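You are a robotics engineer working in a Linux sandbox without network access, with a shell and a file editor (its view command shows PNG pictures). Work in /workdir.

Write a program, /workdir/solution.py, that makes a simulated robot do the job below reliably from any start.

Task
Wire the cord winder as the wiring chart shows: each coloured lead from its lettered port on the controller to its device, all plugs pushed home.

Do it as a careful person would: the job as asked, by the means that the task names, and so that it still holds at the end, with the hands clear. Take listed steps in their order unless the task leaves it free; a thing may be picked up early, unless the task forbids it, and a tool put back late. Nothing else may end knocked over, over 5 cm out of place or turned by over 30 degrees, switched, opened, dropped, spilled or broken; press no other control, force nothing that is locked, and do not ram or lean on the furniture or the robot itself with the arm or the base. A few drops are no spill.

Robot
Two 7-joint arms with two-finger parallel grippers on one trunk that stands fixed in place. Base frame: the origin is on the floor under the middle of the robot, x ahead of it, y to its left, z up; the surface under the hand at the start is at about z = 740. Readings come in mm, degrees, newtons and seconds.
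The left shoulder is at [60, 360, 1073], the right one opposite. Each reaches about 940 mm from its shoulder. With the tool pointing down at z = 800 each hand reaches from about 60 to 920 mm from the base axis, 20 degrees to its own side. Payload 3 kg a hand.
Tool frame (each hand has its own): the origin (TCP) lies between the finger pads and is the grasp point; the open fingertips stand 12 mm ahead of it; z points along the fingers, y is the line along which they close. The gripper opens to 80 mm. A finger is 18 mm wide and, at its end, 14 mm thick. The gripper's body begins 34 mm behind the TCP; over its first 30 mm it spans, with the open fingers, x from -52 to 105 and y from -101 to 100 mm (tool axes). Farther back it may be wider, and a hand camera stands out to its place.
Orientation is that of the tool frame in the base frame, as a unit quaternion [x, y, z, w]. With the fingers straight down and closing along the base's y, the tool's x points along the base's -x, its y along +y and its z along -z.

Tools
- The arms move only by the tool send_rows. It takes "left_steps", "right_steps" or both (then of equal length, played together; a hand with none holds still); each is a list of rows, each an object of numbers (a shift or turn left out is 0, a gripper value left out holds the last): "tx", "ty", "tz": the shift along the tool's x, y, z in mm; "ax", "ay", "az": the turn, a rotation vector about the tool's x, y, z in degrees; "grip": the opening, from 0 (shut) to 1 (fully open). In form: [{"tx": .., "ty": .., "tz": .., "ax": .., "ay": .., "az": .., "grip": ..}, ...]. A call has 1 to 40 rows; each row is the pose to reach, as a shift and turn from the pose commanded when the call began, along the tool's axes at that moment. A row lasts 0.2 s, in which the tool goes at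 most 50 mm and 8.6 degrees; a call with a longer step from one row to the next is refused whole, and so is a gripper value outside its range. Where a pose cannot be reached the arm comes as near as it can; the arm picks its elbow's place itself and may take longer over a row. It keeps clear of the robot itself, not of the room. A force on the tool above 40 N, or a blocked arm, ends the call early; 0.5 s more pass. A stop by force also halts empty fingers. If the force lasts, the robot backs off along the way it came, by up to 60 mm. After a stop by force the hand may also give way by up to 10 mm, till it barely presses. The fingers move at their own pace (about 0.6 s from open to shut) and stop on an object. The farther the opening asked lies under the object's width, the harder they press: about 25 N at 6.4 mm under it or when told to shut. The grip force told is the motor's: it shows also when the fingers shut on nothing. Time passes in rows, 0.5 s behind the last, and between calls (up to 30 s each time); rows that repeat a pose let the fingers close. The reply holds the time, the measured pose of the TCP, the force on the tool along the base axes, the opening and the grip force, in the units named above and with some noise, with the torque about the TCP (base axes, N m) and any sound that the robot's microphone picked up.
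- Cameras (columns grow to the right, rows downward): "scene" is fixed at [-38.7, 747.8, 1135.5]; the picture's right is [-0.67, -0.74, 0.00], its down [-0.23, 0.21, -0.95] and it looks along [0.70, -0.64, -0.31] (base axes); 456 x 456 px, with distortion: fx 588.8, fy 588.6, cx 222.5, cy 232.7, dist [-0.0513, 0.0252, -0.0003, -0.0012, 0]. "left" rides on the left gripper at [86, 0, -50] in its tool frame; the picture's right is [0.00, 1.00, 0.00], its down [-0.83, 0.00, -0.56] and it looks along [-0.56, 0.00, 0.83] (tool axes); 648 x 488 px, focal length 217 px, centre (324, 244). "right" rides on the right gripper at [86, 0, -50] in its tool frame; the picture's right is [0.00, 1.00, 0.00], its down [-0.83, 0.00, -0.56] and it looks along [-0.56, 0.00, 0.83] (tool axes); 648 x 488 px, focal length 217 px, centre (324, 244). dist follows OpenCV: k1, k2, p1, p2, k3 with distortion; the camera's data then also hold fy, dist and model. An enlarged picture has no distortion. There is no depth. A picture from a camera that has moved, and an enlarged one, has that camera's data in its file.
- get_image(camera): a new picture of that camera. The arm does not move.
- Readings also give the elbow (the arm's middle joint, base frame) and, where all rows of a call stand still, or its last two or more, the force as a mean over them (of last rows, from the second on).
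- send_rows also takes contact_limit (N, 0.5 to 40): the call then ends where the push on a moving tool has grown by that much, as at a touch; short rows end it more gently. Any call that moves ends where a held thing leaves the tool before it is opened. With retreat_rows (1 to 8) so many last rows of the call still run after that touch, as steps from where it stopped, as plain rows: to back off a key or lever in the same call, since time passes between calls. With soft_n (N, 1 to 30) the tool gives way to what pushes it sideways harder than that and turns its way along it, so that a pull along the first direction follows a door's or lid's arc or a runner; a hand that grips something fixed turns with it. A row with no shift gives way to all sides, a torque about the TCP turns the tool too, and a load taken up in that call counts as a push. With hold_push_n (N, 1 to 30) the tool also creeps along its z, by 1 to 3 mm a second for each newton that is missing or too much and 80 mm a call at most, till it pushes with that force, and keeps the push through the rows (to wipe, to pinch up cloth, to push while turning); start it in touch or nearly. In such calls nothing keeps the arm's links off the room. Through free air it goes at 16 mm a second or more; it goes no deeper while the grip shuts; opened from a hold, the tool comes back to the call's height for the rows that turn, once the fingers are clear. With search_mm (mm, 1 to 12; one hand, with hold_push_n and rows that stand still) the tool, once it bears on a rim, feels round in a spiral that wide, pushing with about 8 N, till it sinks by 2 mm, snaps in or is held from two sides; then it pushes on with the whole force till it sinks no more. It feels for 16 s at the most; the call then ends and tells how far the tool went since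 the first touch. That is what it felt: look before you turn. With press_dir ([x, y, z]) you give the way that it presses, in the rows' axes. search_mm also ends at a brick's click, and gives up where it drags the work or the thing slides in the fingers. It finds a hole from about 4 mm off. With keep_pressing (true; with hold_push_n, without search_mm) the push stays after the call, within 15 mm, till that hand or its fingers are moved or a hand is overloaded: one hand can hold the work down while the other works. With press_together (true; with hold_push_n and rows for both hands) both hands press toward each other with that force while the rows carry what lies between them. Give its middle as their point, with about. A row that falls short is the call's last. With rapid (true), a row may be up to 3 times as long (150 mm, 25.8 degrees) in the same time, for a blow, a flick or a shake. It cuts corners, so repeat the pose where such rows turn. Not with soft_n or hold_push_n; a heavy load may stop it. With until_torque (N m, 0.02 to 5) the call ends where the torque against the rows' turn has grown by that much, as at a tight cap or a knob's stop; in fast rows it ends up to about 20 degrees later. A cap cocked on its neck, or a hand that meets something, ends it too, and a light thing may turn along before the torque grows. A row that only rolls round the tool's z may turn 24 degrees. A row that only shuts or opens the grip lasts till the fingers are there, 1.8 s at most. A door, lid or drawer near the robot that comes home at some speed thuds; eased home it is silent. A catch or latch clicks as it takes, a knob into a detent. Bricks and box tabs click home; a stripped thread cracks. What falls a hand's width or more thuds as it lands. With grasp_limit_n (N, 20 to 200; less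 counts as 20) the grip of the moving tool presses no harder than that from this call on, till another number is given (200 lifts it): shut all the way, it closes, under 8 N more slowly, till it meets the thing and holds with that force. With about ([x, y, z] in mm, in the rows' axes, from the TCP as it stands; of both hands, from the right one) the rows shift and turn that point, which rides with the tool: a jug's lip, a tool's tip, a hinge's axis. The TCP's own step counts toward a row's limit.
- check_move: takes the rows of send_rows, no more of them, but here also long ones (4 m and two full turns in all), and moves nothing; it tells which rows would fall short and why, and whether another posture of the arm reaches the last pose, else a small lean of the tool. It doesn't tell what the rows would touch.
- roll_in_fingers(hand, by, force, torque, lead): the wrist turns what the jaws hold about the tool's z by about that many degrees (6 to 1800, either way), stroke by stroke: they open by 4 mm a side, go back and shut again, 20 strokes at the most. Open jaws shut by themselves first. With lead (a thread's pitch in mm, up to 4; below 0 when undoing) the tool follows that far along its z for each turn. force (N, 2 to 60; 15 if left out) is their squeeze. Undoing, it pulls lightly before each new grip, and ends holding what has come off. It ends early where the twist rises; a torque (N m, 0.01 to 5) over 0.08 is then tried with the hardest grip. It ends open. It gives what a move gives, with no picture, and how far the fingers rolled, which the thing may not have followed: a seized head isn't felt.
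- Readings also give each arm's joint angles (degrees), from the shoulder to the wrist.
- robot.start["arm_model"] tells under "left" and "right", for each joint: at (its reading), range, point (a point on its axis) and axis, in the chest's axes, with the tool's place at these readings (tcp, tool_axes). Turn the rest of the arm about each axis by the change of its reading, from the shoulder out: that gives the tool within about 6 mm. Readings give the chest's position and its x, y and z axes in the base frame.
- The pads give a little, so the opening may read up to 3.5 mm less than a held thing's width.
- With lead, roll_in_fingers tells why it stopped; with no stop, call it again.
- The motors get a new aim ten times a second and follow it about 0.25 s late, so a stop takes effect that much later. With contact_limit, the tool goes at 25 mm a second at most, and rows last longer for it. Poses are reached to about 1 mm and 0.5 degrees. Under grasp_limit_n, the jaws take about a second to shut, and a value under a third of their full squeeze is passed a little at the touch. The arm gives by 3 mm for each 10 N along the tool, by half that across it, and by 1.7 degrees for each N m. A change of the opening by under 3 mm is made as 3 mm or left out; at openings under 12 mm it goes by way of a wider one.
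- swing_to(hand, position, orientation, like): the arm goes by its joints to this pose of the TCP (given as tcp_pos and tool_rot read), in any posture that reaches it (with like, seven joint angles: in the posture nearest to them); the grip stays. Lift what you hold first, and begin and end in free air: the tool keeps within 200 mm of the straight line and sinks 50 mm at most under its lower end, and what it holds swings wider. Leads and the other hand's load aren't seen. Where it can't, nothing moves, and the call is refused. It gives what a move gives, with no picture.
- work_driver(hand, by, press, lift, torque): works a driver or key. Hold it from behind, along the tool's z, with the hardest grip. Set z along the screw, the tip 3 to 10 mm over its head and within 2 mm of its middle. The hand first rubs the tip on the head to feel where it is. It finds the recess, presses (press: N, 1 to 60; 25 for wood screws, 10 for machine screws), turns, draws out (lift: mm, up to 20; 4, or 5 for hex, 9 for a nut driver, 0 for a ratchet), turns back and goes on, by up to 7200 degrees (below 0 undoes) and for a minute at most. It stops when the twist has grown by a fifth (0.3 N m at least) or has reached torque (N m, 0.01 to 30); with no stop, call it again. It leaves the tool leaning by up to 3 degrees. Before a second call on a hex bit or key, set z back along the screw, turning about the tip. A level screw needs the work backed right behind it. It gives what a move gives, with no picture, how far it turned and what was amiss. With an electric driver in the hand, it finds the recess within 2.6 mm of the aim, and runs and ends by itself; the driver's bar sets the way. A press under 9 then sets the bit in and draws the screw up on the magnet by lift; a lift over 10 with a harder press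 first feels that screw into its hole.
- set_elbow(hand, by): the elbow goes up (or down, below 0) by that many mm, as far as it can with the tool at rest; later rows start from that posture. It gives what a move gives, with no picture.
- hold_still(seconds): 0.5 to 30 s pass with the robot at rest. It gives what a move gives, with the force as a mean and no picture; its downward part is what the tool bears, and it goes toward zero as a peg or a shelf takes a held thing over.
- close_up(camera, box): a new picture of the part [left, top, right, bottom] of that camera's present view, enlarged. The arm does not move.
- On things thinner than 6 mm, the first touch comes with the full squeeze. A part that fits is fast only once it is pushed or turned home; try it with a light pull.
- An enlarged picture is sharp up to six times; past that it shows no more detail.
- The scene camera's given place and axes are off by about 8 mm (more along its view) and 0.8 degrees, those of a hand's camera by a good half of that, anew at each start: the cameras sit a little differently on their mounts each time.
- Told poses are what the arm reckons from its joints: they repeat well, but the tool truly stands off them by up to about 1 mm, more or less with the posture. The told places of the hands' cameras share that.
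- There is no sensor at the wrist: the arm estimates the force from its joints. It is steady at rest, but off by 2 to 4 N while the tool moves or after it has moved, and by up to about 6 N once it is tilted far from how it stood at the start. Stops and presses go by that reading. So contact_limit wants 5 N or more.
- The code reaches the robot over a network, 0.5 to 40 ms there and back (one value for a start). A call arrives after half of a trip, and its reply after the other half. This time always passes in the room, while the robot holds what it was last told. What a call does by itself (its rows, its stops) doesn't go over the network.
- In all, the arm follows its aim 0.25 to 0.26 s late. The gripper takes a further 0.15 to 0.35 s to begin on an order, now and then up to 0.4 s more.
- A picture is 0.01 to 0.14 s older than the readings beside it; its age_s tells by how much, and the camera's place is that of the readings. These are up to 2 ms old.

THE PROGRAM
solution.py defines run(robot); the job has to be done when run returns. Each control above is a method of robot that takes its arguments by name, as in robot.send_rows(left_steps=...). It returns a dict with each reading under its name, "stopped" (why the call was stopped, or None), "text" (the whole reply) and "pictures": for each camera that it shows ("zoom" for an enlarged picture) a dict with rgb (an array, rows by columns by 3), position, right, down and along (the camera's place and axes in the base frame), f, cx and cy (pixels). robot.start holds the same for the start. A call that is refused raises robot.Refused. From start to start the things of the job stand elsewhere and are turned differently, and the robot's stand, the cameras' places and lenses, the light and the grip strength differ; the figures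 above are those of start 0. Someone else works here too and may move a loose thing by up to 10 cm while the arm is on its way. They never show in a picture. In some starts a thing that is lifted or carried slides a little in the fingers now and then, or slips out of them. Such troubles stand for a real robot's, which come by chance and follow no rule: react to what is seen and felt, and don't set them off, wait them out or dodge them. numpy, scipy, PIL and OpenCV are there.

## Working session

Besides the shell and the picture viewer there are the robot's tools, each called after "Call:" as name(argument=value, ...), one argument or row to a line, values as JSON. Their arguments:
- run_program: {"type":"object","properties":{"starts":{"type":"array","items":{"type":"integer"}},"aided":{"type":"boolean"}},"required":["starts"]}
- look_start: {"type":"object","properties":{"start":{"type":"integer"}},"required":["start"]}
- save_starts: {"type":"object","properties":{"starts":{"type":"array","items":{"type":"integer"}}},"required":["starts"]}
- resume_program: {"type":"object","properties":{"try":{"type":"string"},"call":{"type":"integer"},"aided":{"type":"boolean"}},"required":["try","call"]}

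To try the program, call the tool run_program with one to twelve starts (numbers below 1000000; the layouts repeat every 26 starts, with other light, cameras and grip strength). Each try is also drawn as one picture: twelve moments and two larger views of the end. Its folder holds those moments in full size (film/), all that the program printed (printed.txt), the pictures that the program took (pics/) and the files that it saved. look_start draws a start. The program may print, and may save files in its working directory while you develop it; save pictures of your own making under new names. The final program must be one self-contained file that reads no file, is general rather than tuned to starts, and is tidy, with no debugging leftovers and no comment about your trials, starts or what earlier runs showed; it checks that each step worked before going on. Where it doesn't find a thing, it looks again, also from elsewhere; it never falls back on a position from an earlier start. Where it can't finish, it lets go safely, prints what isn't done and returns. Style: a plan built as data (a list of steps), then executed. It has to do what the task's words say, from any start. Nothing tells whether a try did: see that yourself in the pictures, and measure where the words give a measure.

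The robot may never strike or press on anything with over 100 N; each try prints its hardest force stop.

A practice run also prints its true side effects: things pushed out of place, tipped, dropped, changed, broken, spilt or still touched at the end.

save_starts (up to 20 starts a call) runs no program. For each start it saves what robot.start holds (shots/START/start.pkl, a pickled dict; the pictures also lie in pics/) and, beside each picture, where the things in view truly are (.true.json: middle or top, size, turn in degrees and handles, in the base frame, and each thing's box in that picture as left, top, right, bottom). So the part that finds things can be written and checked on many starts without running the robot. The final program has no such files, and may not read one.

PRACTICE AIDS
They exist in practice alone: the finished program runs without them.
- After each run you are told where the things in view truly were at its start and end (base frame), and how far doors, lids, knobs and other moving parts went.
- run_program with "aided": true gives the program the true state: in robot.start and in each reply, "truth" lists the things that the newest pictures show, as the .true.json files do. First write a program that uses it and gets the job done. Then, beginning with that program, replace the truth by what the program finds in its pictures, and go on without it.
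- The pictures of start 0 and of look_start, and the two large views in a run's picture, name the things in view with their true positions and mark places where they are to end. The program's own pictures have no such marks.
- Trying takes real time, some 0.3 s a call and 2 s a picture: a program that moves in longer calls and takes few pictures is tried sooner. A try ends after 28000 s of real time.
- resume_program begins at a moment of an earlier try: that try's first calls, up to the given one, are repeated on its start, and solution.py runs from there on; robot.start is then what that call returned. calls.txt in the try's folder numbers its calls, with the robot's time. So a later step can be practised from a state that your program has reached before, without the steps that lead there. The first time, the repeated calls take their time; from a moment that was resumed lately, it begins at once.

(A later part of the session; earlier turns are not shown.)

```bash
cd /workdir && wc -l dev/head.py dev/job.py dev/hooks.py && cat dev/build.sh && cat dev/head.py
```

```text
  585 dev/head.py
  657 dev/job.py
   58 dev/hooks.py
 1300 total
#!/bin/bash
cd /workdir; cat dev/head.py dev/job.py > dev/main.py; cat dev/main.py dev/hooks.py $1 > solution.py; python -c "import solution" && echo built
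"""Wire the cord winder: plug each coloured lead into its controller port and its device.

Lengths are in mm, angles in degrees, forces in N.  A tool pose is (x, y, z, yaw, tilt): the fingers
point down, leaning by `tilt` toward the heading `yaw`, and the hand's camera trails behind them.
"""
import copy
from collections import Counter
from contextlib import suppress
from dataclasses import dataclass
from itertools import islice

import cv2
import numpy as np
from scipy import ndimage, optimize, spatial
from scipy.spatial.transform import Rotation

# The wiring chart: port, lead, device.
CHART = [("A", "yellow", "lamp"), ("B", "blue", "counter"), ("C", "red", "motor"), ("D", "white", "sensor")]
LEAD_OF = {socket: lead for port, lead, device in CHART for socket in (port, device)}
OTHER_END = {a: b for port, _, device in CHART for a, b in ((port, device), (device, port))}

# The machine, in its own axes: x into its front, y to the left, origin at the lamp's socket.
SOCKET_Y = {"lamp": 0, "sensor": -120, "A": -231, "B": -277, "C": -323, "D": -369, "counter": -485, "motor": -620}
SOCKET_HEIGHT = 40
HOUSINGS = [  # lowest and highest corner
    ((0, -28, -40), (60, 28, 32)), ((10, -20, 32), (50, 20, 82)),
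    ((0, -148, -40), (60, -92, 32)), ((15, -126, 32), (45, -114, 85)),
    ((0, -393, -40), (100, -207, 57)),
    ((0, -518, -40), (65, -452, 32)), ((5, -512, 32), (60, -458, 53)),
    ((0, -659, -40), (78, -581, 39)), ((12, -647, 39), (66, -593, 106)),
    ((18, -680, -40), (100, 48, -32)),
]

# The leads.
PLUG_RADIUS, PLUG_HALF, SLEEVE_LENGTH = 7.5, 15.0, 10.0
PIN_LENGTH = {"red": 10, "yellow": 10, "blue": 30, "white": 30}
CABLE_SPAN = 470

# The hands.
CAMERA_PLACE = np.array([86.0, 0.0, -50.0])
CAMERA_AXES = Rotation.from_euler("YZ", [-34.17, 90], degrees=True).as_matrix()
UP = np.array([0.0, 0.0, 1.0])
GRASP_TILT = 25
GRASP_OPENING, RELEASE_OPENING, CABLE_OPENING, PINCH_OPENING = 21, 28, 32, 42
GRASP_SETBACK = 7
HOVER_HEIGHTS, CARRY_HEIGHT = (115, 170), 82
TURNING_ROOM, MID_STRIP = 140, 165
GIVE = 0.3
EASY_POSTURE = [0, 0, 0, 125, 0, 50, 0]
LOOKOUTS = [(-40, -580), (-220, -700), (100, -400)]


class Setback(Exception):
    """A step did not work this time."""


# ---------------------------------------------------------------- geometry

def tool_axes(yaw, tilt):
    return Rotation.from_euler("ZY", [yaw, -tilt], degrees=True).as_matrix() @ np.diag([-1.0, 1.0, -1.0])


def heading(yaw, pitch=0.0):
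    yaw, pitch = np.broadcast_arrays(np.radians(yaw), np.radians(pitch))
    return np.array([np.cos(yaw) * np.cos(pitch), np.sin(yaw) * np.cos(pitch), np.sin(pitch)])


def wrap(angle, middle=0.0):
    return (angle - middle + 180) % 360 - 180 + middle


def shifted(pose, shift):
    return pose + np.r_[shift, 0, 0]


def at_height(pose, z):
    return np.r_[pose[:2], z, pose[3:]]


def lattice(*axes):
    """All combinations of the given coordinates, one point per row."""
    return np.stack(np.meshgrid(*axes, indexing="ij"), -1).reshape(-1, len(axes)).astype(float)


def span(length):
    return np.arange(-length / 2, length / 2 + 1, 2)


def ramp(value, zero, one):
    return np.clip((value - zero) / (one - zero), 0, 1)


def climb(score, start, stride):
    """The nearest maximum of score."""
    simplex = np.vstack([start, start + np.eye(len(start)) * stride])
    options = {"initial_simplex": simplex, "xatol": 0.02, "fatol": np.inf}
    return optimize.minimize(lambda x: -score(x), start, method="Nelder-Mead", options=options).x


def fingertip_drop(tilt):
    """How far the lowest corner of the fingers lies under the TCP."""
    return 12.3 * np.cos(np.radians(tilt)) + 9 * np.sin(np.radians(abs(tilt)))


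def hand_outline(pose, opening):
    """Points on the lower surfaces of a hand."""
    fingers = lattice([-9, 0, 9], opening / 2 + np.array([0, 7, 14]), [12, 4, -5])
    knuckles = lattice([-9, 9], [opening / 2 + 26], [-20])
    palm = np.vstack([lattice([-x, x], np.arange(0, 101, 10), [z]) for x, z in ((11, -34), (22, -46), (30, -90))])
    cases = np.vstack([lattice([x], [0, 11, 22], [z]) for x, z in ((-28, -44), (-52, -44), (-52, -62), (-52, -80),
                                                                  (70, -58), (88, -46), (108, -70))])
    half = np.vstack([fingers, knuckles, palm, cases])
    return np.vstack([half, half * [1, -1, 1]]) @ tool_axes(*pose[3:]).T + pose[:3]


@dataclass
class Machine:
    """The row of housings: where its origin is and how it is turned."""
    origin: np.ndarray
    yaw: float

    @property
    def axes(self):
        return np.column_stack([heading(self.yaw), heading(self.yaw + 90), UP])

    @property
    def inward(self):
        return heading(self.yaw)

    def to_base(self, points):
        return np.asarray(points, float) @ self.axes.T + self.origin

    def to_own(self, points):
        return (points - self.origin) @ self.axes

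    def socket(self, name):
        return self.to_base([0, SOCKET_Y[name], 0])

    def pose(self, x, y, z, tilt):
        """A tool pose that faces the machine; z is in the base frame."""
        return np.r_[self.to_base([x, y, 0])[:2], z, self.yaw, tilt]


@dataclass
class Plug:
    """A loose plug: the middle of its body and the heading of its pin."""
    lead: str
    centre: np.ndarray
    yaw: float
    likeness: float = 1.0
    crowded: bool = True

    def distance(self, points):
        """From each point to the plug's surface, its pin and sleeve included."""
        axis, offsets = heading(self.yaw), points - self.centre
        parts = ((-PLUG_HALF + 4, PLUG_HALF - 4, PLUG_RADIUS),
                 (-PLUG_HALF - SLEEVE_LENGTH, PLUG_HALF + PIN_LENGTH[self.lead], 3.5))
        return np.min([np.linalg.norm(offsets - np.clip(offsets @ axis, rear, front)[:, None] * axis, axis=1) - radius
                       for rear, front, radius in parts], axis=0)


# ---------------------------------------------------------------- pictures

class View:
    """A picture from a hand's camera, with the poses of that hand and camera."""

    def __init__(self, picture, hand):
        self.rgb = picture["rgb"].astype(np.float32)
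        self.focal = picture["f"]
        self.middle = np.array([picture["cx"], picture["cy"]]) - 0.5
        self.hand = hand.name
        self.tcp, self.tool = hand.frame()
        self.position, self.axes = self.tcp + self.tool @ hand.camera_place, self.tool @ CAMERA_AXES

    def swivelled(self, turn):
        """This view with its camera turned about the TCP by a rotation vector in the tool's axes."""
        view, rotation = copy.copy(self), Rotation.from_rotvec(self.tool @ turn, degrees=True).as_matrix()
        view.position, view.axes = self.tcp + rotation @ (self.position - self.tcp), rotation @ self.axes
        return view

    def project(self, points):
        seen = (points - self.position) @ self.axes
        return seen[..., :2] / np.maximum(seen[..., 2:], 1) * self.focal + self.middle

    def rays(self, pixels):
        rays = np.column_stack([(pixels - self.middle) / self.focal, np.ones(len(pixels))]) @ self.axes.T
        return rays / np.linalg.norm(rays, axis=1, keepdims=True)

    def onto_plane(self, pixels, point, normal):
        rays = self.rays(pixels)
        return self.position + rays * ((point - self.position) @ normal / (rays @ normal))[:, None]

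    def sample(self, image, points):
        return sample(image, self.project(points))


def sample(image, pixels):
    return ndimage.map_coordinates(image, [pixels[..., 1], pixels[..., 0]], order=1)


def colour_maps(rgb):
    """How much each pixel looks like each lead, like a black sleeve and like the teal table top."""
    r, g, b = np.moveaxis(rgb + 4, -1, 0)
    red = ramp(1 - g / r, 0.3, 0.55)
    yellow = ramp(1 - b / g, 0.2, 0.5) * (1 - red)
    blue = ramp(1 - g / b, 0.22, 0.42) * (1 - red)
    grey = ramp(r / g, 0.66, 0.88)
    plain = (1 - yellow) * (1 - blue) * (1 - red)
    table = plain * (1 - grey)
    light = (g * table).sum() / (table.sum() + 1)
    return {"red": red, "yellow": yellow, "blue": blue, "white": plain * grey * ramp(g, 50, 90),
            "black": plain * ramp(r / g, 0.55, 0.75) * ramp(g / max(light, 70), 0.65, 0.45), "table": table}


def find_camera_shift(view):
    """How far the camera sits off its assumed place (tool axes), from the outline of the fully opened pads."""
    edges = [(lattice([8.35], [s * 49.5], np.linspace(-3.2, 9.7, 10)), (0, s, 0)) for s in (1, -1)]
    edges += [(lattice(np.linspace(-7.2, 7, 10), [s * 48.24], [-4.5]), (0, s, 0)) for s in (1, -1)]
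    edges += [(lattice([8.35], s * np.linspace(42.5, 47, 5), [10.97]), (0, 0, 1)) for s in (1, -1)]
    edges += [(lattice([-8.6], s * np.linspace(42.4, 46, 5), [-4.54]), (-1, 0, 0)) for s in (1, -1)]
    points = np.vstack([edge for edge, _ in edges]) @ view.tool.T + view.tcp
    outward = np.vstack([np.tile(normal, (len(edge), 1)) for edge, normal in edges]) @ view.tool.T
    brightness = np.minimum(view.rgb.max(2), 160)

    def contrast(shift, image, gap):
        outline = points - (shift @ view.tool.T)[..., None, :]
        return (view.sample(image, outline + gap * outward) - view.sample(image, outline - gap * outward)).mean(-1)

    shifts = lattice(*[np.arange(-18, 19)] * 3)
    shift = shifts[contrast(shifts, ndimage.gaussian_filter(brightness, 1.5), 1.5).argmax()]
    sharp = ndimage.gaussian_filter(brightness, 0.6)
    for gap in (0.8, 0.4):
        shift = climb(lambda x: contrast(x, sharp, gap), shift, 0.4)
    return shift


def dark_spots(view, size):
    """The middles of dark round spots that are about `size` pixels wide."""
    grey = view.rgb.mean(2)
    surround = cv2.morphologyEx(grey, cv2.MORPH_CLOSE, np.ones((2 * size + 1, 2 * size + 1)))
    darkness = 1 - grey / np.maximum(surround, 20)
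    _, labels, stats, _ = cv2.connectedComponentsWithStats((darkness > 0.35).astype(np.uint8))
    spots = [label for label, (_, _, w, h, area) in enumerate(stats)
             if label and 0.14 < area / size ** 2 < 2.5 and area > 0.5 * w * h and max(w, h) < 2.2 * min(w, h)]
    middles = ndimage.center_of_mass(np.clip(darkness - 0.1, 0, 0.5), ndimage.grey_dilation(labels, 3), spots)
    return np.array(middles).reshape(-1, 2)[:, ::-1]


def find_machine(views, table, doubt):
    """Fit the row of sockets to the dark spots in the views: the machine, and a swivel for each camera.

    The table's height is known to within `doubt`.
    """
    row = np.array([[0, y, 0] for y in SOCKET_Y.values()], float)
    spots = [np.vstack([dark_spots(view, 6), [0, 0]]) for view in views]
    points = [view.onto_plane(seen, UP * (table + SOCKET_HEIGHT), UP) for view, seen in zip(views, spots)]
    leeway = np.array([12, 7, 1])
    trees = [spatial.KDTree(seen / leeway) for seen in points]

    def support(yaw):
        offsets = row @ Machine(np.zeros(3), yaw).axes.T
        origins = (np.vstack(points)[:, None] - offsets).reshape(-1, 3)
        gaps = [tree.query((origins[:, None] + offsets) / leeway)[0] for tree in trees]
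        votes = sum(np.maximum(1 - gap ** 2, 0).sum(1) for gap in gaps)
        return votes.max(), np.r_[origins[votes.argmax()], yaw, np.zeros(6)]

    def unpack(x):
        return Machine(x[:3], x[3]), {"left": x[4:7], "right": x[7:]}

    def expected(x):
        machine, swivels = unpack(x)
        return np.array([view.swivelled(swivels[view.hand]).project(machine.to_base(row)) for view in views])

    def misfit(x, nearest, matched):
        return np.r_[(expected(x) - nearest)[matched].ravel() / 0.25, x[4:] / 0.3,
                     (x[2] - table - SOCKET_HEIGHT) / doubt]

    _, x = max(map(support, np.arange(-15, 16)), key=lambda result: result[0])
    for tolerance in (6, 3, 1.5):
        nearest = np.array([seen[spatial.KDTree(seen).query(wanted)[1]] for wanted, seen in zip(expected(x), spots)])
        matched = np.linalg.norm(expected(x) - nearest, axis=-1) < tolerance
        if (matched.sum(0) >= 2).sum() < 6:
            raise Setback("the row of sockets is not in sight")
        x = optimize.least_squares(misfit, x, args=(nearest, matched), loss="soft_l1").x
    return unpack(x)


def outside_cylinder(view, rays, centre, axis, radius=PLUG_RADIUS, half=PLUG_HALF):
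    """By how much each ray misses a cylinder; negative where it hits."""
    offset = view.position - centre
    offset_along, rays_along = offset @ axis, rays @ axis
    offset_across, rays_across = offset - offset_along * axis, rays - rays_along[:, None] * axis
    slant = np.maximum((rays_across ** 2).sum(1), 1e-6)
    depth = -(rays_across @ offset_across) / slant
    distance = np.linalg.norm(offset_across + depth[:, None] * rays_across, axis=1)
    chord = np.sqrt(np.maximum(radius ** 2 - distance ** 2, 0) / slant) * abs(rays_along)
    past_end = abs(offset_along + depth * rays_along) - chord - half
    return np.maximum(distance - radius, past_end * np.sqrt(slant))


def pixels_round(view, centre, reach):
    """Up to about 100 by 100 pixels that cover the surroundings of a point, and their spacing there."""
    around = view.project(centre + lattice([-reach, reach], [-reach, reach], [-8, 8]))
    low, high = (np.clip(corner, 0, view.rgb.shape[1::-1]) for corner in (around.min(0), around.max(0)))
    stride = max(1, int(max(high - low) / 90))
    pixels = lattice(*[np.arange(int(a), int(b), stride) for a, b in zip(low, high)])
    return pixels, stride * np.linalg.norm(centre - view.position) / view.focal


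def share(values, region):
    return values @ region / max(region.sum(), 1)


def fit_plug(view, maps, lead, centre):
    """Fit a lying plug to the patch of colour near `centre`; its rear is the end with the sleeve and the cable."""
    pixels, spacing = pixels_round(view, centre, 40)
    rays, (colour, table, black) = view.rays(pixels), (sample(maps[name], pixels) for name in (lead, "table", "black"))
    weight = colour - table - 0.3 * (1 - colour)

    def outside(x):
        return outside_cylinder(view, rays, np.r_[x[:2], centre[2]], heading(4 * x[2]))

    def cover(x):
        return weight @ (1 - np.tanh(outside(x) / (0.6 * spacing)))

    x = climb(cover, max((np.r_[centre[:2], yaw / 4] for yaw in range(0, 180, 15)), key=cover), 2.5)
    centre, yaw, miss = np.r_[x[:2], centre[2]], 4 * x[2], outside(x)

    def rearness(axis):
        sleeve = outside_cylinder(view, rays, centre + 20 * axis, axis, 5, 5) < 0
        cable = outside_cylinder(view, rays, centre + 32 * axis, axis, 7, 4) < 0
        return ramp(share(black, sleeve & (miss > 0)), 0, 0.3) + 0.7 * ramp(share(colour, cable & (miss > 2)), 0, 0.15)

    sense = rearness(-heading(yaw)) - rearness(heading(yaw))
    likeness = share(colour, miss < -1) - 1.5 * share(colour, (miss > 3) & (miss < 10)) - ramp(abs(sense), 0.6, 0) / 2
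    plug = Plug(lead, centre, wrap(yaw if sense > 0 else yaw + 180), likeness)
    plug.sense = abs(sense)
    return plug


def seated_gap(view, lead, socket, inward):
    """How far the plug in a socket stands off the housing; None if no plug shows there."""
    maps = colour_maps(view.rgb)
    pixels, _ = pixels_round(view, socket - 30 * inward, 35)
    rays, colour, black = view.rays(pixels), sample(maps[lead], pixels), sample(maps["black"], pixels)

    def match(gap):
        rear = socket - (2 * PLUG_HALF + gap) * inward
        sleeve = outside_cylinder(view, rays, rear - 5 * inward, inward, 3.4, 5) < 0
        body = outside_cylinder(view, rays, rear + PLUG_HALF * inward, inward) < 0
        return share(colour, body & ~sleeve) + share(black - colour, sleeve)

    gap = max(np.arange(-5, 25, 0.5), key=match)
    log("gap", lead, gap, round(match(gap), 2))
    return gap if match(gap) > 1.1 else None


def plugs_in(view, maps, lead, cells, least_likeness=0.4):
    """The plugs of one lead that lie on a grid of 1 mm cells."""
    colour = view.sample(maps[lead], cells)
    filled = ndimage.gaussian_filter(colour, 5)
    peaks = np.argwhere((filled > 0.5) & (filled == ndimage.maximum_filter(filled, 31)))
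    standing_out = filled - ndimage.uniform_filter(colour, 51)
    peaks = sorted(map(tuple, peaks), key=lambda peak: -standing_out[peak])[:7]
    plugs = (fit_plug(view, maps, lead, cells[peak]) for peak in peaks)
    return [plug for plug in plugs if plug.likeness > least_likeness]


def leads_across(view, plug):
    """The other leads that lie over a plug or the first stretch of its cable, each with whether it touches the plug."""
    maps, axis = colour_maps(view.rgb), heading(plug.yaw)
    onsets = ramp(np.arange(0, 54, 1.5), np.c_[[0, 14, 34]], np.c_[[8, 30, 50]])
    bends = lattice(*[np.arange(-40, 41, 5)] * 3) @ onsets
    paths = plug.centre - (PLUG_HALF + SLEEVE_LENGTH) * axis - 1.5 * np.cumsum(heading(plug.yaw + bends).T, axis=0)
    cable = paths[:, view.sample(ndimage.gaussian_filter(maps[plug.lead] - maps["table"], 3), paths).sum(0).argmax()]
    leads = {}
    for lead in set(PIN_LENGTH) - {plug.lead}:
        front = 12 if lead == "white" else 14 + PIN_LENGTH[plug.lead]  # a bare pin looks white
        line = np.vstack([plug.centre + np.outer(np.arange(front, -25, -1.5), axis), cable])
        around = Machine(plug.centre, plug.yaw).to_base(lattice(np.arange(-17, front), np.arange(-11, 12), [0]))
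        leads_across.line = line
        if (view.sample(maps[lead], line) > 0.8).sum() >= 2:
            leads[lead] = (view.sample(maps[lead], around) > 0.8).sum() > 25
    return leads


def circle(yaw, angles):
    """Points on an upright unit circle that faces along `yaw`."""
    return heading(yaw + 90, angles).T


def fit_held_plug(view, lead, yaw, rear, hole):
    """From a held plug's rims as seen from behind: the middle of its rear face, its pitch, and how well it shows."""
    maps, axes = colour_maps(view.rgb), Machine(rear, yaw).axes
    tones = [ndimage.gaussian_filter(np.sqrt(channel), 1.5) for channel in np.moveaxis(view.rgb, -1, 0)]
    around, top = circle(yaw, np.arange(-215, 36, 6)), circle(yaw, np.arange(35, 146, 5))
    face, sleeve = 6 * circle(yaw, np.arange(0, 360, 20)), 3.2 * circle(yaw, np.arange(0, 181, 20)) - 2 * heading(yaw)
    hidden = np.max([maps[other] for other in ("red", "yellow", "blue") if other != lead], axis=0)
    cv2.fillConvexPoly(hidden, view.project(hole + 0.9 * face).astype(np.int32), 1)
    colour, hidden = ndimage.gaussian_filter(maps[lead] + hidden / 2, 3), ndimage.maximum_filter(hidden, 11)

    def edge(middles, ring, unknown):
        """The step in colour across a rim, from 0 to 1 at each point of it."""
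        inner, outer = (view.project(middles[..., None, :] + (PLUG_RADIUS + way) * ring) for way in (-0.4, 0.2))
        step = np.tanh(np.sqrt(sum((sample(tone, outer) - sample(tone, inner)) ** 2 for tone in tones)) / 2.5)
        return step + sample(hidden, inner) * (unknown - step)

    def rear_rim(shift):
        middle = rear + shift @ axes.T
        on_face, on_sleeve = (view.sample(colour, middle[..., None, :] + ring).mean(-1) for ring in (face, sleeve))
        oddness = np.minimum(shift ** 2 @ [0.003, 0.05, 0], 0.12)
        return 0.6 * edge(middle, around, 0.5).mean(-1) + 0.4 * (on_face - on_sleeve) - oddness

    shifts = lattice(np.arange(-12, 12.1, 2), np.arange(-1.5, 1.6, 0.3), np.arange(-8, 8.1, 0.3))
    shift = climb(lambda x: rear_rim(x * [5, 1, 1]), shifts[rear_rim(shifts).argmax()] / [5, 1, 1], 0.2) * [5, 1, 1]
    clarity, rear = rear_rim(shift), rear + axes @ shift
    pitches = np.arange(-20, 20.1, 0.25)
    fronts = rear + 28.5 * np.array([heading(yaw, pitch) for pitch in pitches])
    arcs = fronts[:, None] + PLUG_RADIUS * top
    on_rear = view.onto_plane(view.project(arcs.reshape(-1, 3)), rear, axes[:, 0]).reshape(arcs.shape)
    in_sight = ramp(np.linalg.norm(on_rear - rear, axis=-1), PLUG_RADIUS + 0.2, PLUG_RADIUS + 0.6)
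    evidence = (in_sight * (edge(fronts, top, 0.25) - 0.25)).mean(1)
    best = (evidence - 0.005 * abs(pitches)).argmax()
    return rear - 0.75 * heading(yaw, pitches[best]), pitches[best], clarity, evidence[best]


class TableMap:
    """The table in front of the machine as seen from above, one cell per mm, with the loose plugs on it."""
    X, Y = np.arange(-300, 80), np.arange(-920, 300)

    def __init__(self, views, machine, table, obstacles):
        self.machine = machine
        cells = machine.to_base(lattice(self.X, self.Y, [0])).reshape(len(self.X), len(self.Y), 3)
        cells[..., 2] = table + PLUG_RADIUS
        maps = [self.masked_maps(view, obstacles) for view in views]
        bare, sight = (np.array([view.sample(seen[name], cells - 5 * UP) for view, seen in zip(views, maps)])
                       for name in ("table", "sight"))
        self.taken = 1 - np.where(sight > 0.99, bare, bare.max(0)).min(0)
        edge = np.argmax((self.taken < 0.5).mean(1) > 0.4)
        self.edge = self.X[edge]
        self.leads = {lead: np.max([view.sample(seen[lead], cells) for view, seen in zip(views, maps)], axis=0) > 0.6
                      for lead in PIN_LENGTH}
        self.leads["white"] &= ~ndimage.binary_dilation(self.leads["red"] | self.leads["yellow"], iterations=4)
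        found = [plug for view, seen in zip(views, maps) for lead in PIN_LENGTH
                 for plug in plugs_in(view, seen, lead, cells[edge + 2:])]
        self.plugs = []
        for plug in sorted(found, key=lambda plug: -plug.likeness):
            if all(other.lead != plug.lead or np.linalg.norm(other.centre - plug.centre) > 14 for other in self.plugs):
                self.plugs.append(plug)

    def masked_maps(self, view, obstacles):
        mask = np.ones(view.rgb.shape[:2], np.float32)
        for corners in obstacles:
            outline = view.project(self.machine.to_base(lattice(*zip(*corners))))
            cv2.fillConvexPoly(mask, cv2.convexHull(outline.round().astype(np.int32)), 0)
        return {name: image * mask for name, image in colour_maps(view.rgb).items()} | {"sight": mask}

    def share(self, layer, centres, yaw, along, across):
        """The share that a layer covers of a patch about each centre, given by its coordinates along and across yaw."""
        patch = lattice(along, across, [0]) @ Machine(centres, yaw).axes.T
        cells = self.machine.to_own(centres[..., None, :] + patch)
        return sample(layer.astype(float), cells[..., 1::-1] - [self.Y[0], self.X[0]]).mean(-1)

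    def clutter(self, centres, yaw, length, width):
        """The share of a rectangle about each centre that is not bare table."""
        return self.share(self.taken, centres, yaw, span(length), span(width))


# ---------------------------------------------------------------- one arm

class Hand:
    """One arm with its gripper and camera."""

    def __init__(self, robot, name):
        self.robot, self.name = robot, name
        self.side = 1 if name == "left" else -1
        self.readings, self.snapped = robot.start, False
        self.camera_place, self.camera_swivel = CAMERA_PLACE, np.zeros(3)

    def read(self, what):
        return np.array(self.readings[f"{self.name}_{what}"])

    def frame(self):
        return self.read("tcp_pos"), Rotation.from_quat(self.read("tool_rot")).as_matrix()

    def pose(self):
        position, axes = self.frame()
        yaw, tilt = np.degrees([np.arctan2(-axes[0, 1], axes[1, 1]), np.arctan2(-axes[2, 0], -axes[2, 2])])
        return np.r_[position, wrap(yaw, 30), tilt]

    def rows(self, poses):
        position, axes = self.frame()
        turns = [Rotation.from_matrix(axes.T @ tool_axes(*pose[3:])).as_rotvec(degrees=True) for pose in poses]
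        return [dict(zip(("tx", "ty", "tz", "ax", "ay", "az"), map(float, np.r_[(pose[:3] - position) @ axes, turn])))
                for pose, turn in zip(poses, turns)]

    def path(self, waypoints, stride, turn):
        poses = [self.pose()]
        for goal in waypoints:
            change = goal - poses[-1]
            count = int(max(np.linalg.norm(change[:3]) / stride, np.linalg.norm(change[3:]) / turn)) + 1
            poses.extend(np.linspace(poses[-1], goal, count + 1)[1:])
        return poses[1:]

    def send(self, rows, **options):
        try:
            self.readings = self.robot.send_rows(**{f"{self.name}_steps": rows}, **options)
        except self.robot.Refused as refusal:
            raise Setback(refusal) from None
        self.snapped |= "snap" in self.readings["text"]
        return self.readings["stopped"]

    def move(self, *waypoints, stride=40, opening=None):
        """Go through the waypoints in free air, `stride` mm a row."""
        grip = {} if opening is None else {"grip": opening / 80}
        for _ in range(3):
            poses = self.path(waypoints, stride, 7) + [waypoints[-1]]
            for first in range(0, len(poses), 40):
                stopped = self.send([row | grip for row in self.rows(poses[first:first + 40])])
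                if stopped:
                    raise Setback(stopped)
            miss = abs(self.pose() - waypoints[-1]).max()
            if miss < 1.2:
                return
            if miss > 15:
                break
            waypoints = waypoints[-1:]
        if miss > 3:
            log("short", self.pose(), waypoints[-1], self.read("joint angles"))
            raise Setback(f"the {self.name} arm falls short")

    def feel(self, *waypoints, stride=3, limit=7):
        """Creep through the waypoints; True if a touch or a pull ended that."""
        poses = self.path(waypoints, stride, 5)
        return any(self.send(self.rows(poses[first:first + 40]), contact_limit=limit)
                   for first in range(0, len(poses), 40))

    def carry(self, *waypoints):
        """Take a plug through the waypoints without tugging at its cable."""
        if self.feel(*waypoints, stride=15, limit=15):
            log("carry stopped", self.pose(), self.read("ft_force"), self.read("width"), self.readings["stopped"][:120])
            raise Setback("the plug slipped or its cable is caught")
        if abs(self.pose() - waypoints[-1]).max() > 5:
            raise Setback(f"the {self.name} arm falls short")

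    def push(self, shift):
        """Move the commanded pose on by a small shift, whatever load is on the hand."""
        self.send([dict(zip(("tx", "ty", "tz"), map(float, shift @ self.frame()[1])))])

    def reaches(self, *waypoints):
        if not all(-135 < pose[3] < 185 for pose in waypoints):
            return False
        reply = self.robot.check_move(**{f"{self.name}_steps": self.rows(self.path(waypoints, 400, 50))})
        if "fall short" in reply["text"]: log("   unreachable", waypoints[1], reply["text"][:170])
        return "fall short" not in reply["text"]

    def untwist(self, pose, most):
        """Swing to a pose in the easy posture if the upper arm is rolled by more than `most`."""
        if abs(self.read("joint angles")[2]) > most:
            log("untwist", self.name, self.read("joint angles"))
            orientation = Rotation.from_matrix(tool_axes(*pose[3:])).as_quat()
            with suppress(self.robot.Refused):
                self.readings = self.robot.swing_to(hand=self.name, position=pose[:3].tolist(),
                                                    orientation=orientation.tolist(), like=EASY_POSTURE)
            log("   untwisted", self.read("joint angles"), self.pose() - pose)

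    def grip(self, opening, limit=200):
        """Set the fingers and tell how far apart they ended."""
        self.send([{"grip": opening / 80}], grasp_limit_n=limit)
        return float(self.read("width"))

    def look(self, points=None):
        """A picture from this hand, enlarged to the given points if there are any."""
        if points is None:
            reply = self.robot.get_image(camera=self.name)
        else:
            whole = self.robot.start["pictures"][self.name]
            size = np.array(whole["rgb"].shape[1::-1])
            pixels = View(whole, self).project(points)
            half = np.clip((np.ptp(pixels, axis=0) / size).max(), 1 / 6, 0.95) * size / 2
            middle = np.clip((pixels.min(0) + pixels.max(0)) / 2, half, size - half)
            reply = self.robot.close_up(camera=self.name, box=[int(v) for v in np.r_[middle - half, middle + half]])
        return View(next(iter(reply["pictures"].values())), self).swivelled(self.camera_swivel)
```

```bash
cd /workdir && sed -n 1,330p dev/job.py
```

```text
# ---------------------------------------------------------------- the job

class Job:
    """The steps of the plan, and what they know of the bench."""

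    def __init__(self, robot):
        self.hands = [Hand(robot, "left"), Hand(robot, "right")]
        self.table = 740.0
        self.row_views = []
        self.machine = self.map = None
        self.filled, self.home = set(), set()
        self.tries = Counter()

    # ----- looking

    def calibrate_cameras(self):
        for hand in self.hands:
            hand.move(np.array([470, hand.side * 280, self.table + 200, 0, 0]), opening=80)
            hand.camera_place = hand.camera_place + find_camera_shift(hand.look())

    def find_sockets(self):
        for x, height, tilt in ((540, 150, 25), (470, 200, 10), (570, 180, 15)):
            for hand in self.hands:
                for y in (60, 260):
                    hand.move(np.array([x, hand.side * y, self.table + height, 0, tilt]))
                    self.row_views.append(hand.look())
                hand.move(np.array([x - 40, hand.side * 400, self.table + height, 0, tilt / 2]))
                self.row_views.append(hand.look())
            with suppress(Setback):
                self.locate_machine(doubt=10)
                self.table = self.machine.origin[2] - SOCKET_HEIGHT
                return
        raise Setback("the row of sockets is not in sight")

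    def locate_machine(self, doubt):
        self.machine, swivels = find_machine(self.row_views, self.table, doubt)
        for hand in self.hands:
            hand.camera_swivel = swivels[hand.name]

    def feel_table(self):
        """Find the table's height by a light touch of each hand on a bare spot."""
        self.survey()
        heights = []
        for hand in self.hands:
            spots = self.machine.to_base(lattice(np.arange(self.map.edge + 25, -120, 5),
                                                 -310 + hand.side * np.arange(190, 400, 10), [0]))
            poses = [np.r_[spot[:2], self.table + fingertip_drop(GRASP_TILT), self.machine.yaw, GRASP_TILT]
                     for spot in spots[np.argsort(self.map.clutter(spots, self.machine.yaw, 44, 70))]]
            poses = islice((pose for pose in poses if self.fits(pose, RELEASE_OPENING, None)), 0, 100, 5)
            pose = next((pose for pose in poses if hand.reaches(self.hover(pose), shifted(pose, -10 * UP))), None)
            if pose is None:
                continue
            hand.move(self.hover(pose), shifted(pose, 40 * UP), opening=GRASP_OPENING)
            hand.move(shifted(pose, 8 * UP), stride=10)
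            if hand.feel(shifted(pose, -7 * UP), stride=2, limit=6):
                heights.append(hand.pose()[2] - fingertip_drop(hand.pose()[4]))
            self.rise(hand)
        log("table", self.table, heights)
        if not heights:
            raise Setback("the table was not felt")
        self.table = np.mean([height for height in heights if height < min(heights) + 2])
        self.locate_machine(doubt=0.05)
        log(self.machine, [(h.camera_place, h.camera_swivel) for h in self.hands])

    def go_to_lookouts(self, lookouts=LOOKOUTS[0]):
        goals = {hand: self.machine.pose(-112, y, self.table + 200, 0) for hand, y in zip(self.hands, lookouts)}
        for hand in sorted(self.hands, key=lambda hand: hand.side * (hand.pose() - goals[hand])[1]):
            if abs(hand.pose() - goals[hand]).max() > 3 or hand.read("width") < 75:
                self.rise(hand)
                hand.untwist(goals[hand], 120)
                hand.move(goals[hand], opening=80)
                hand.untwist(goals[hand], 45)

    def survey(self, lookouts=LOOKOUTS[0]):
        """Map the table with both hands' cameras."""
        self.go_to_lookouts(lookouts)
        self.map = TableMap([hand.look() for hand in self.hands], self.machine, self.table, self.obstacles(0))

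    def find_lead(self, socket):
        """Survey, from other lookouts too while an end of the socket's lead is missing."""
        for lookouts in LOOKOUTS + LOOKOUTS[:1]:
            self.survey(lookouts)
            if len(self.loose_ends(LEAD_OF[socket])) == len({socket, OTHER_END[socket]} - self.filled):
                return

    def look_closer(self, hand, plug):
        """Find a plug again from the hand that hovers over it."""
        view = hand.look(plug.centre + lattice([-38, 38], [-38, 38], [0]))
        cells = plug.centre + lattice(np.arange(-30, 31), np.arange(-30, 31), [0]).reshape(61, 61, 3)
        maps = colour_maps(view.rgb)
        found = [seen for seen in plugs_in(view, maps, plug.lead, cells, 0.1)
                 if np.linalg.norm(seen.centre - plug.centre) < 15 and abs(wrap(seen.yaw - plug.yaw)) < 25]
        if not found:
            raise Setback(f"the {plug.lead} plug is no longer where it was seen")
        seen = max(found, key=lambda seen: seen.likeness)
        beside = lattice(np.arange(-17, 6), np.r_[-30:-10, 11:31], [-6]) @ Machine(seen.centre, seen.yaw).axes.T
        seen.crowded = (view.sample(maps["table"], seen.centre + beside) < 0.5).mean() > 0.02
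        return seen

    def look_from_above(self, place, reach):
        """An enlarged picture of a place from the nearer hand's lookout."""
        hand = min(self.hands, key=lambda hand: abs(hand.pose()[1] - place[1]))
        return hand.look(place + lattice([-reach, reach], [-reach, reach], [0]))

    def leads_over(self, plug):
        view = self.look_from_above(plug.centre - 22 * heading(plug.yaw), 58)
        seen = fit_plug(view, colour_maps(view.rgb), plug.lead, plug.centre)
        seen.yaw += 180 * (abs(wrap(seen.yaw - plug.yaw)) > 90)
        leads = leads_across(view, seen)
        debug_across(view, seen, leads)
        return leads

    # ----- planning

    def obstacles(self, tail=15):
        plugs = [((-2 * PLUG_HALF - SLEEVE_LENGTH - tail, SOCKET_Y[name] - 9, -9), (0, SOCKET_Y[name] + 9, 9))
                 for name in self.filled]
        return HOUSINGS + plugs

    def room(self, pose, opening, plug):
        """How far a hand that comes down to this pose stays off the machine and the other plugs."""
        outline = hand_outline(pose, opening)
        own = self.machine.to_own(outline)
        gaps = [np.maximum((low - own)[:, :2].max(1), (own - high).max(1)).min() for low, high in self.obstacles()]
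        return min(gaps + [other.distance(outline).min() + 1.5 for other in self.loose_plugs() if other is not plug])

    def fits(self, pose, opening, plug):
        return self.room(pose, opening, plug) > 3

    def grasp_pose(self, plug):
        """Fingers on both sides of the body, camera behind it, above any cables: the grip for plugging in."""
        place = plug.centre - GRASP_SETBACK * heading(plug.yaw)
        clearance = 4.2 if plug.crowded else 1.5
        return np.r_[place[:2], self.table + fingertip_drop(GRASP_TILT) + clearance, wrap(plug.yaw, 30), GRASP_TILT]

    def pinch_pose(self, plug, turn, tilt, offset):
        """Fingers on the body's two ends, over the pin and the sleeve: the grip for shifting a plug."""
        yaw = wrap(plug.yaw + turn, 30)
        return np.r_[plug.centre + tool_axes(yaw, tilt) @ [offset, 0, -16], yaw, tilt]

    def hover(self, pose):
        """Over the housings near them; lower near the robot, where a high hand would make the shoulder flip."""
        return at_height(pose, self.table + np.interp(self.machine.to_own(pose[:3])[0], [-170, -110], HOVER_HEIGHTS))

    def seat_pose(self, socket):
        return self.machine.pose(-PLUG_HALF - GRASP_SETBACK, SOCKET_Y[socket], self.machine.origin[2] + 10, GRASP_TILT)

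    def hands_for(self, socket, plug):
        middle = (self.machine.socket(socket)[1] + plug.centre[1]) / 2
        return sorted(self.hands, key=lambda hand: -hand.side * middle)

    def loose_ends(self, lead):
        """The likeliest plugs of a lead on the map, as many as it has empty sockets."""
        anchor = self.anchor(lead)
        seen = [plug for plug in self.map.plugs if plug.lead == lead
                and (anchor is None or np.linalg.norm(plug.centre - anchor) < CABLE_SPAN + 100)]
        return seen[:2 - sum(LEAD_OF[name] == lead for name in self.filled)]

    def loose_plugs(self):
        return [plug for lead in PIN_LENGTH for plug in self.loose_ends(lead)]

    def plug_for(self, socket):
        """The loose plug of the socket's lead that lies on the socket's side."""
        plugs = self.loose_ends(LEAD_OF[socket])
        if not plugs:
            raise Setback(f"no loose {LEAD_OF[socket]} plug is in sight")
        return max(plugs, key=lambda plug: plug.centre[1] * (SOCKET_Y[socket] - SOCKET_Y[OTHER_END[socket]]))

    def socket_for(self, plug):
        sockets = [name for name in SOCKET_Y if LEAD_OF[name] == plug.lead and name not in self.filled]
        return min((name for name in sockets if self.plug_for(name) is plug),
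                   key=lambda name: np.linalg.norm(self.machine.socket(name) - plug.centre))

    def anchor(self, lead):
        """Where the lead is held fast, if one of its ends is plugged in."""
        ends = [name for name in self.filled if LEAD_OF[name] == lead]
        return self.machine.socket(ends[0]) - 40 * self.machine.inward if ends else None

    def slack(self, pose, lead):
        """The pose, moved along the row as far as needed to keep the lead from pulling."""
        anchor = self.anchor(lead)
        if anchor is None:
            return pose
        offset = pose[:3] - anchor
        room = np.sqrt(max(CABLE_SPAN ** 2 - offset[0] ** 2 - offset[2] ** 2, 0))
        return shifted(pose, [0, np.clip(offset[1], -room, room) - offset[1], 0])

    def carry_route(self, grasp, socket):
        lifted = at_height(grasp, self.table + CARRY_HEIGHT)
        clear = shifted(lifted, -max(self.machine.to_own(grasp[:3])[0] + TURNING_ROOM, 0) * self.machine.inward)
        return [shifted(grasp, 20 * UP), *(self.slack(pose, LEAD_OF[socket]) for pose in (lifted, clear)),
                self.machine.pose(-TURNING_ROOM, SOCKET_Y[socket], lifted[2], GRASP_TILT)]

    def grasping_hand(self, socket, place, plug):
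        """A hand that can take the plug at this place and bring it to the socket, or None."""
        grasp = self.grasp_pose(place)
        if self.fits(grasp, GRASP_OPENING, plug):
            for hand in self.hands_for(socket, place):
                if hand.reaches(self.hover(grasp), grasp, *self.carry_route(grasp, socket), self.seat_pose(socket)):
                    return hand
        return None

    def pinches(self, plug):
        """The ways (turn, tilt, offset) in which a plug can be taken by its ends, the best first."""
        costs = {}
        for side, skew, tilt, offset in lattice([-90, 90], [0, -10, 10, -19, 19], [5, 15, 25, 33], [0, 3, 6]):
            pose = self.pinch_pose(plug, side + skew, tilt, offset)
            room = self.room(pose, PINCH_OPENING, plug)
            if room > 1.2:
                costs[side + skew, tilt, offset] = (3 * abs(skew) + abs(tilt - 15) + 6 * offset + abs(pose[3]) / 4
                                                    - 20 * min(room, 4.5))
        return sorted(costs, key=costs.get)

    def in_the_way(self, socket, own):
        """The other loose plugs that would lie under the plug or the cable in this socket."""
        def near(plug):
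            x, y, _ = self.machine.to_own(plug.centre)
            return abs(y - SOCKET_Y[socket]) < np.interp(x, [-200, -110, -60], [30, 55, 75])

        return [plug for plug in self.loose_plugs() if plug is not own and near(plug)]

    def first_in_turn(self, socket):
        """The least hindered of this socket and those whose plugs hinder it, and the leads that lie over its plug."""
        queue, options = [socket], []
        for name in queue:
            plug = self.plug_for(name)
            leads, in_front = self.leads_over(plug), self.in_the_way(name, plug)
            on_top = [other for other in self.loose_plugs()
                      if other.lead in leads and np.linalg.norm(other.centre - plug.centre) < 300]
            cost = len(leads) + 3 * sum(leads.values()) + 2 * len(in_front) + 1.5 * self.tries[name, "failed"]
            log("   option", name, cost, leads, [o.lead for o in in_front])
            options.append((cost, name, leads))
            if cost == 0:
                break
            queue += sorted(set(map(self.socket_for, in_front + on_top)) - set(queue))
        return min(options, key=lambda option: option[0])[1:]

    def raised_cables(self, *but):
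        """The map layer of the leads that hang from a socket, and so may stand off the table."""
        leads = {LEAD_OF[name] for name in self.filled} - set(but)
        return sum((self.map.leads[lead] for lead in leads), np.zeros_like(self.map.taken))

    def hampered(self, socket, plug):
        """Whether shifting a plug first is the better bet, given raised cables near it and what has failed before."""
        cables = self.raised_cables(plug.lead)
        beside = self.map.share(cables, plug.centre, plug.yaw, span(40) - 8, span(48))
        at_ends = self.map.share(cables, plug.centre, plug.yaw, span(64), span(14))
        log("   cables beside %.3f at ends %.3f" % (beside, at_ends))
        return beside + 0.03 * self.tries[socket, "grasp"] > 0.04 + at_ends + 0.07 * self.tries[socket, "shift"]

    def free_places(self, plug, yaws):
        """Places to lay a plug so that it can be grasped, the barest and nearest first."""
        own = self.machine.to_own(plug.centre)
        spots = self.machine.to_base(lattice(np.arange(self.map.edge + 40, -115, 6),
                                             own[1] + np.arange(-140, 141, 10), [own[2]]))
        anchor = self.anchor(plug.lead)
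        if anchor is not None:
            spots = spots[np.linalg.norm(spots - anchor, axis=1) < CABLE_SPAN + 20]
        moves = spots - plug.centre
        effort = 0.5 * np.linalg.norm(moves, axis=1) + 0.5 * abs(moves @ heading(plug.yaw))
        under_cables = sum(120 * ramp(abs(self.machine.to_own(spots)[:, 1] - SOCKET_Y[name]), 80, 30)
                           for name in self.filled)
        costs = np.concatenate([
            700 * self.map.clutter(spots, yaw, 60, 24) + 400 * self.map.clutter(spots, yaw, 44, 64) + effort
            + 2000 * self.map.share(self.raised_cables(plug.lead), spots, yaw, span(64), span(72))
            + under_cables + 0.5 * abs(wrap(yaw - plug.yaw)) + 2 * max(abs(wrap(yaw - self.machine.yaw)) - 85, 0)
            for yaw in yaws])
        for index in np.argsort(costs):
            centre, yaw = spots[index % len(spots)], yaws[index // len(spots)]
            settled = [Plug(plug.lead, centre + self.machine.axes @ [10, y, 0], yaw + turn)
                       for y, turn in lattice([-10, 10], [-12, 12])]
            if all(self.fits(self.grasp_pose(place), RELEASE_OPENING, plug) for place in settled):
                yield Plug(plug.lead, centre, yaw)

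    def cable_grips(self, lead, point):
        """Poses that take a lead's cable where it lies free, the nearest to a point first, with its heading there."""
        layer, yaws = self.map.leads[lead], np.arange(-90, 90, 15)
        cells = np.argwhere(layer)[::12] + [self.map.X[0], self.map.Y[0]]
        spots = self.machine.to_base(np.c_[cells, np.zeros(len(cells))])
        distances = abs(np.linalg.norm((spots - point)[:, :2], axis=1) - 25 * (self.tries[lead, "cable"] % 5))
        costs = np.concatenate([distances + 700 * self.map.clutter(spots, yaw, 26, CABLE_OPENING + 28)
                                - 300 * self.map.share(layer, spots, yaw, span(40), [0]) for yaw in yaws])
        for index in np.argsort(costs)[:np.count_nonzero(costs < 50)]:
            spot, yaw = spots[index % len(spots)], yaws[index // len(spots)]
            for turn in (0, -30, 30):
                facing = (yaw + turn + 90) % 180 - 90
                pose = np.r_[spot[:2], self.table + fingertip_drop(15) + 0.7, facing, 15]
                if self.fits(pose, CABLE_OPENING, None):
                    yield pose, yaw
                    break

    # ----- moving

    def rise(self, hand):
        """Up to hovering height, by feel, since a cable may have caught on a finger."""
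        for sideways in (25, -50, 75, -100):
            hover = self.hover(hand.pose())
            if hand.pose()[2] > hover[2] - 5 or not hand.feel(hover, stride=5, limit=10):
                return
            log("caught", hand.pose(), hand.read("ft_force"))
            hand.feel(shifted(hand.pose(), [0, sideways, 0]), stride=5, limit=10)
        raise Setback(f"the {hand.name} hand is caught")

    def make_room(self, hand, *poses):
        """Take the other hand out of the way of these poses."""
        other = self.hands[self.hands[0] is hand]
        need = max(other.side * (pose[1] - other.pose()[1]) for pose in poses) + 380
        if need > 0:
            other.move(shifted(other.pose(), [-np.clip(other.pose()[0] - 575, 0, need / 3), other.side * need, 0]))

    def come_down(self, hand, plug, pose_for, opening):
        """Hover over a plug, look again, and lower the open fingers around it."""
        pose = pose_for(plug)
        hand.move(self.hover(pose), shifted(pose, 90 * UP), opening=opening)
        hand.move(shifted(pose, 55 * UP), stride=15)
        seen = self.look_closer(hand, plug)
        pose = pose_for(seen)
        if self.room(pose, opening, plug) < -0.5:
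            raise Setback(f"there is no room for the fingers at the {plug.lead} plug")
        hand.move(shifted(pose, 45 * UP), shifted(pose, 20 * UP), stride=10)
        touched = hand.feel(pose)
        log("down", hand.name, plug.lead, "seen", seen.centre, round(seen.yaw), round(seen.likeness, 2), round(seen.sense, 1), "crowded", seen.crowded, "touched", touched, hand.pose() - pose)
        if hand.pose()[2] > pose[2] + 7:
            raise Setback(f"something lies in the way of the fingers at the {plug.lead} plug")
        return seen

    def move_cable(self, lead, point, shift_for):
        """Lift a lead's cable near a point and lay it aside by `shift_for(place, heading of the cable)`."""
        choices = ((hand, pose, yaw) for pose, yaw in islice(self.cable_grips(lead, point), 0, 60, 6)
                   for hand in sorted(self.hands, key=lambda hand: -hand.side * pose[1]))
```

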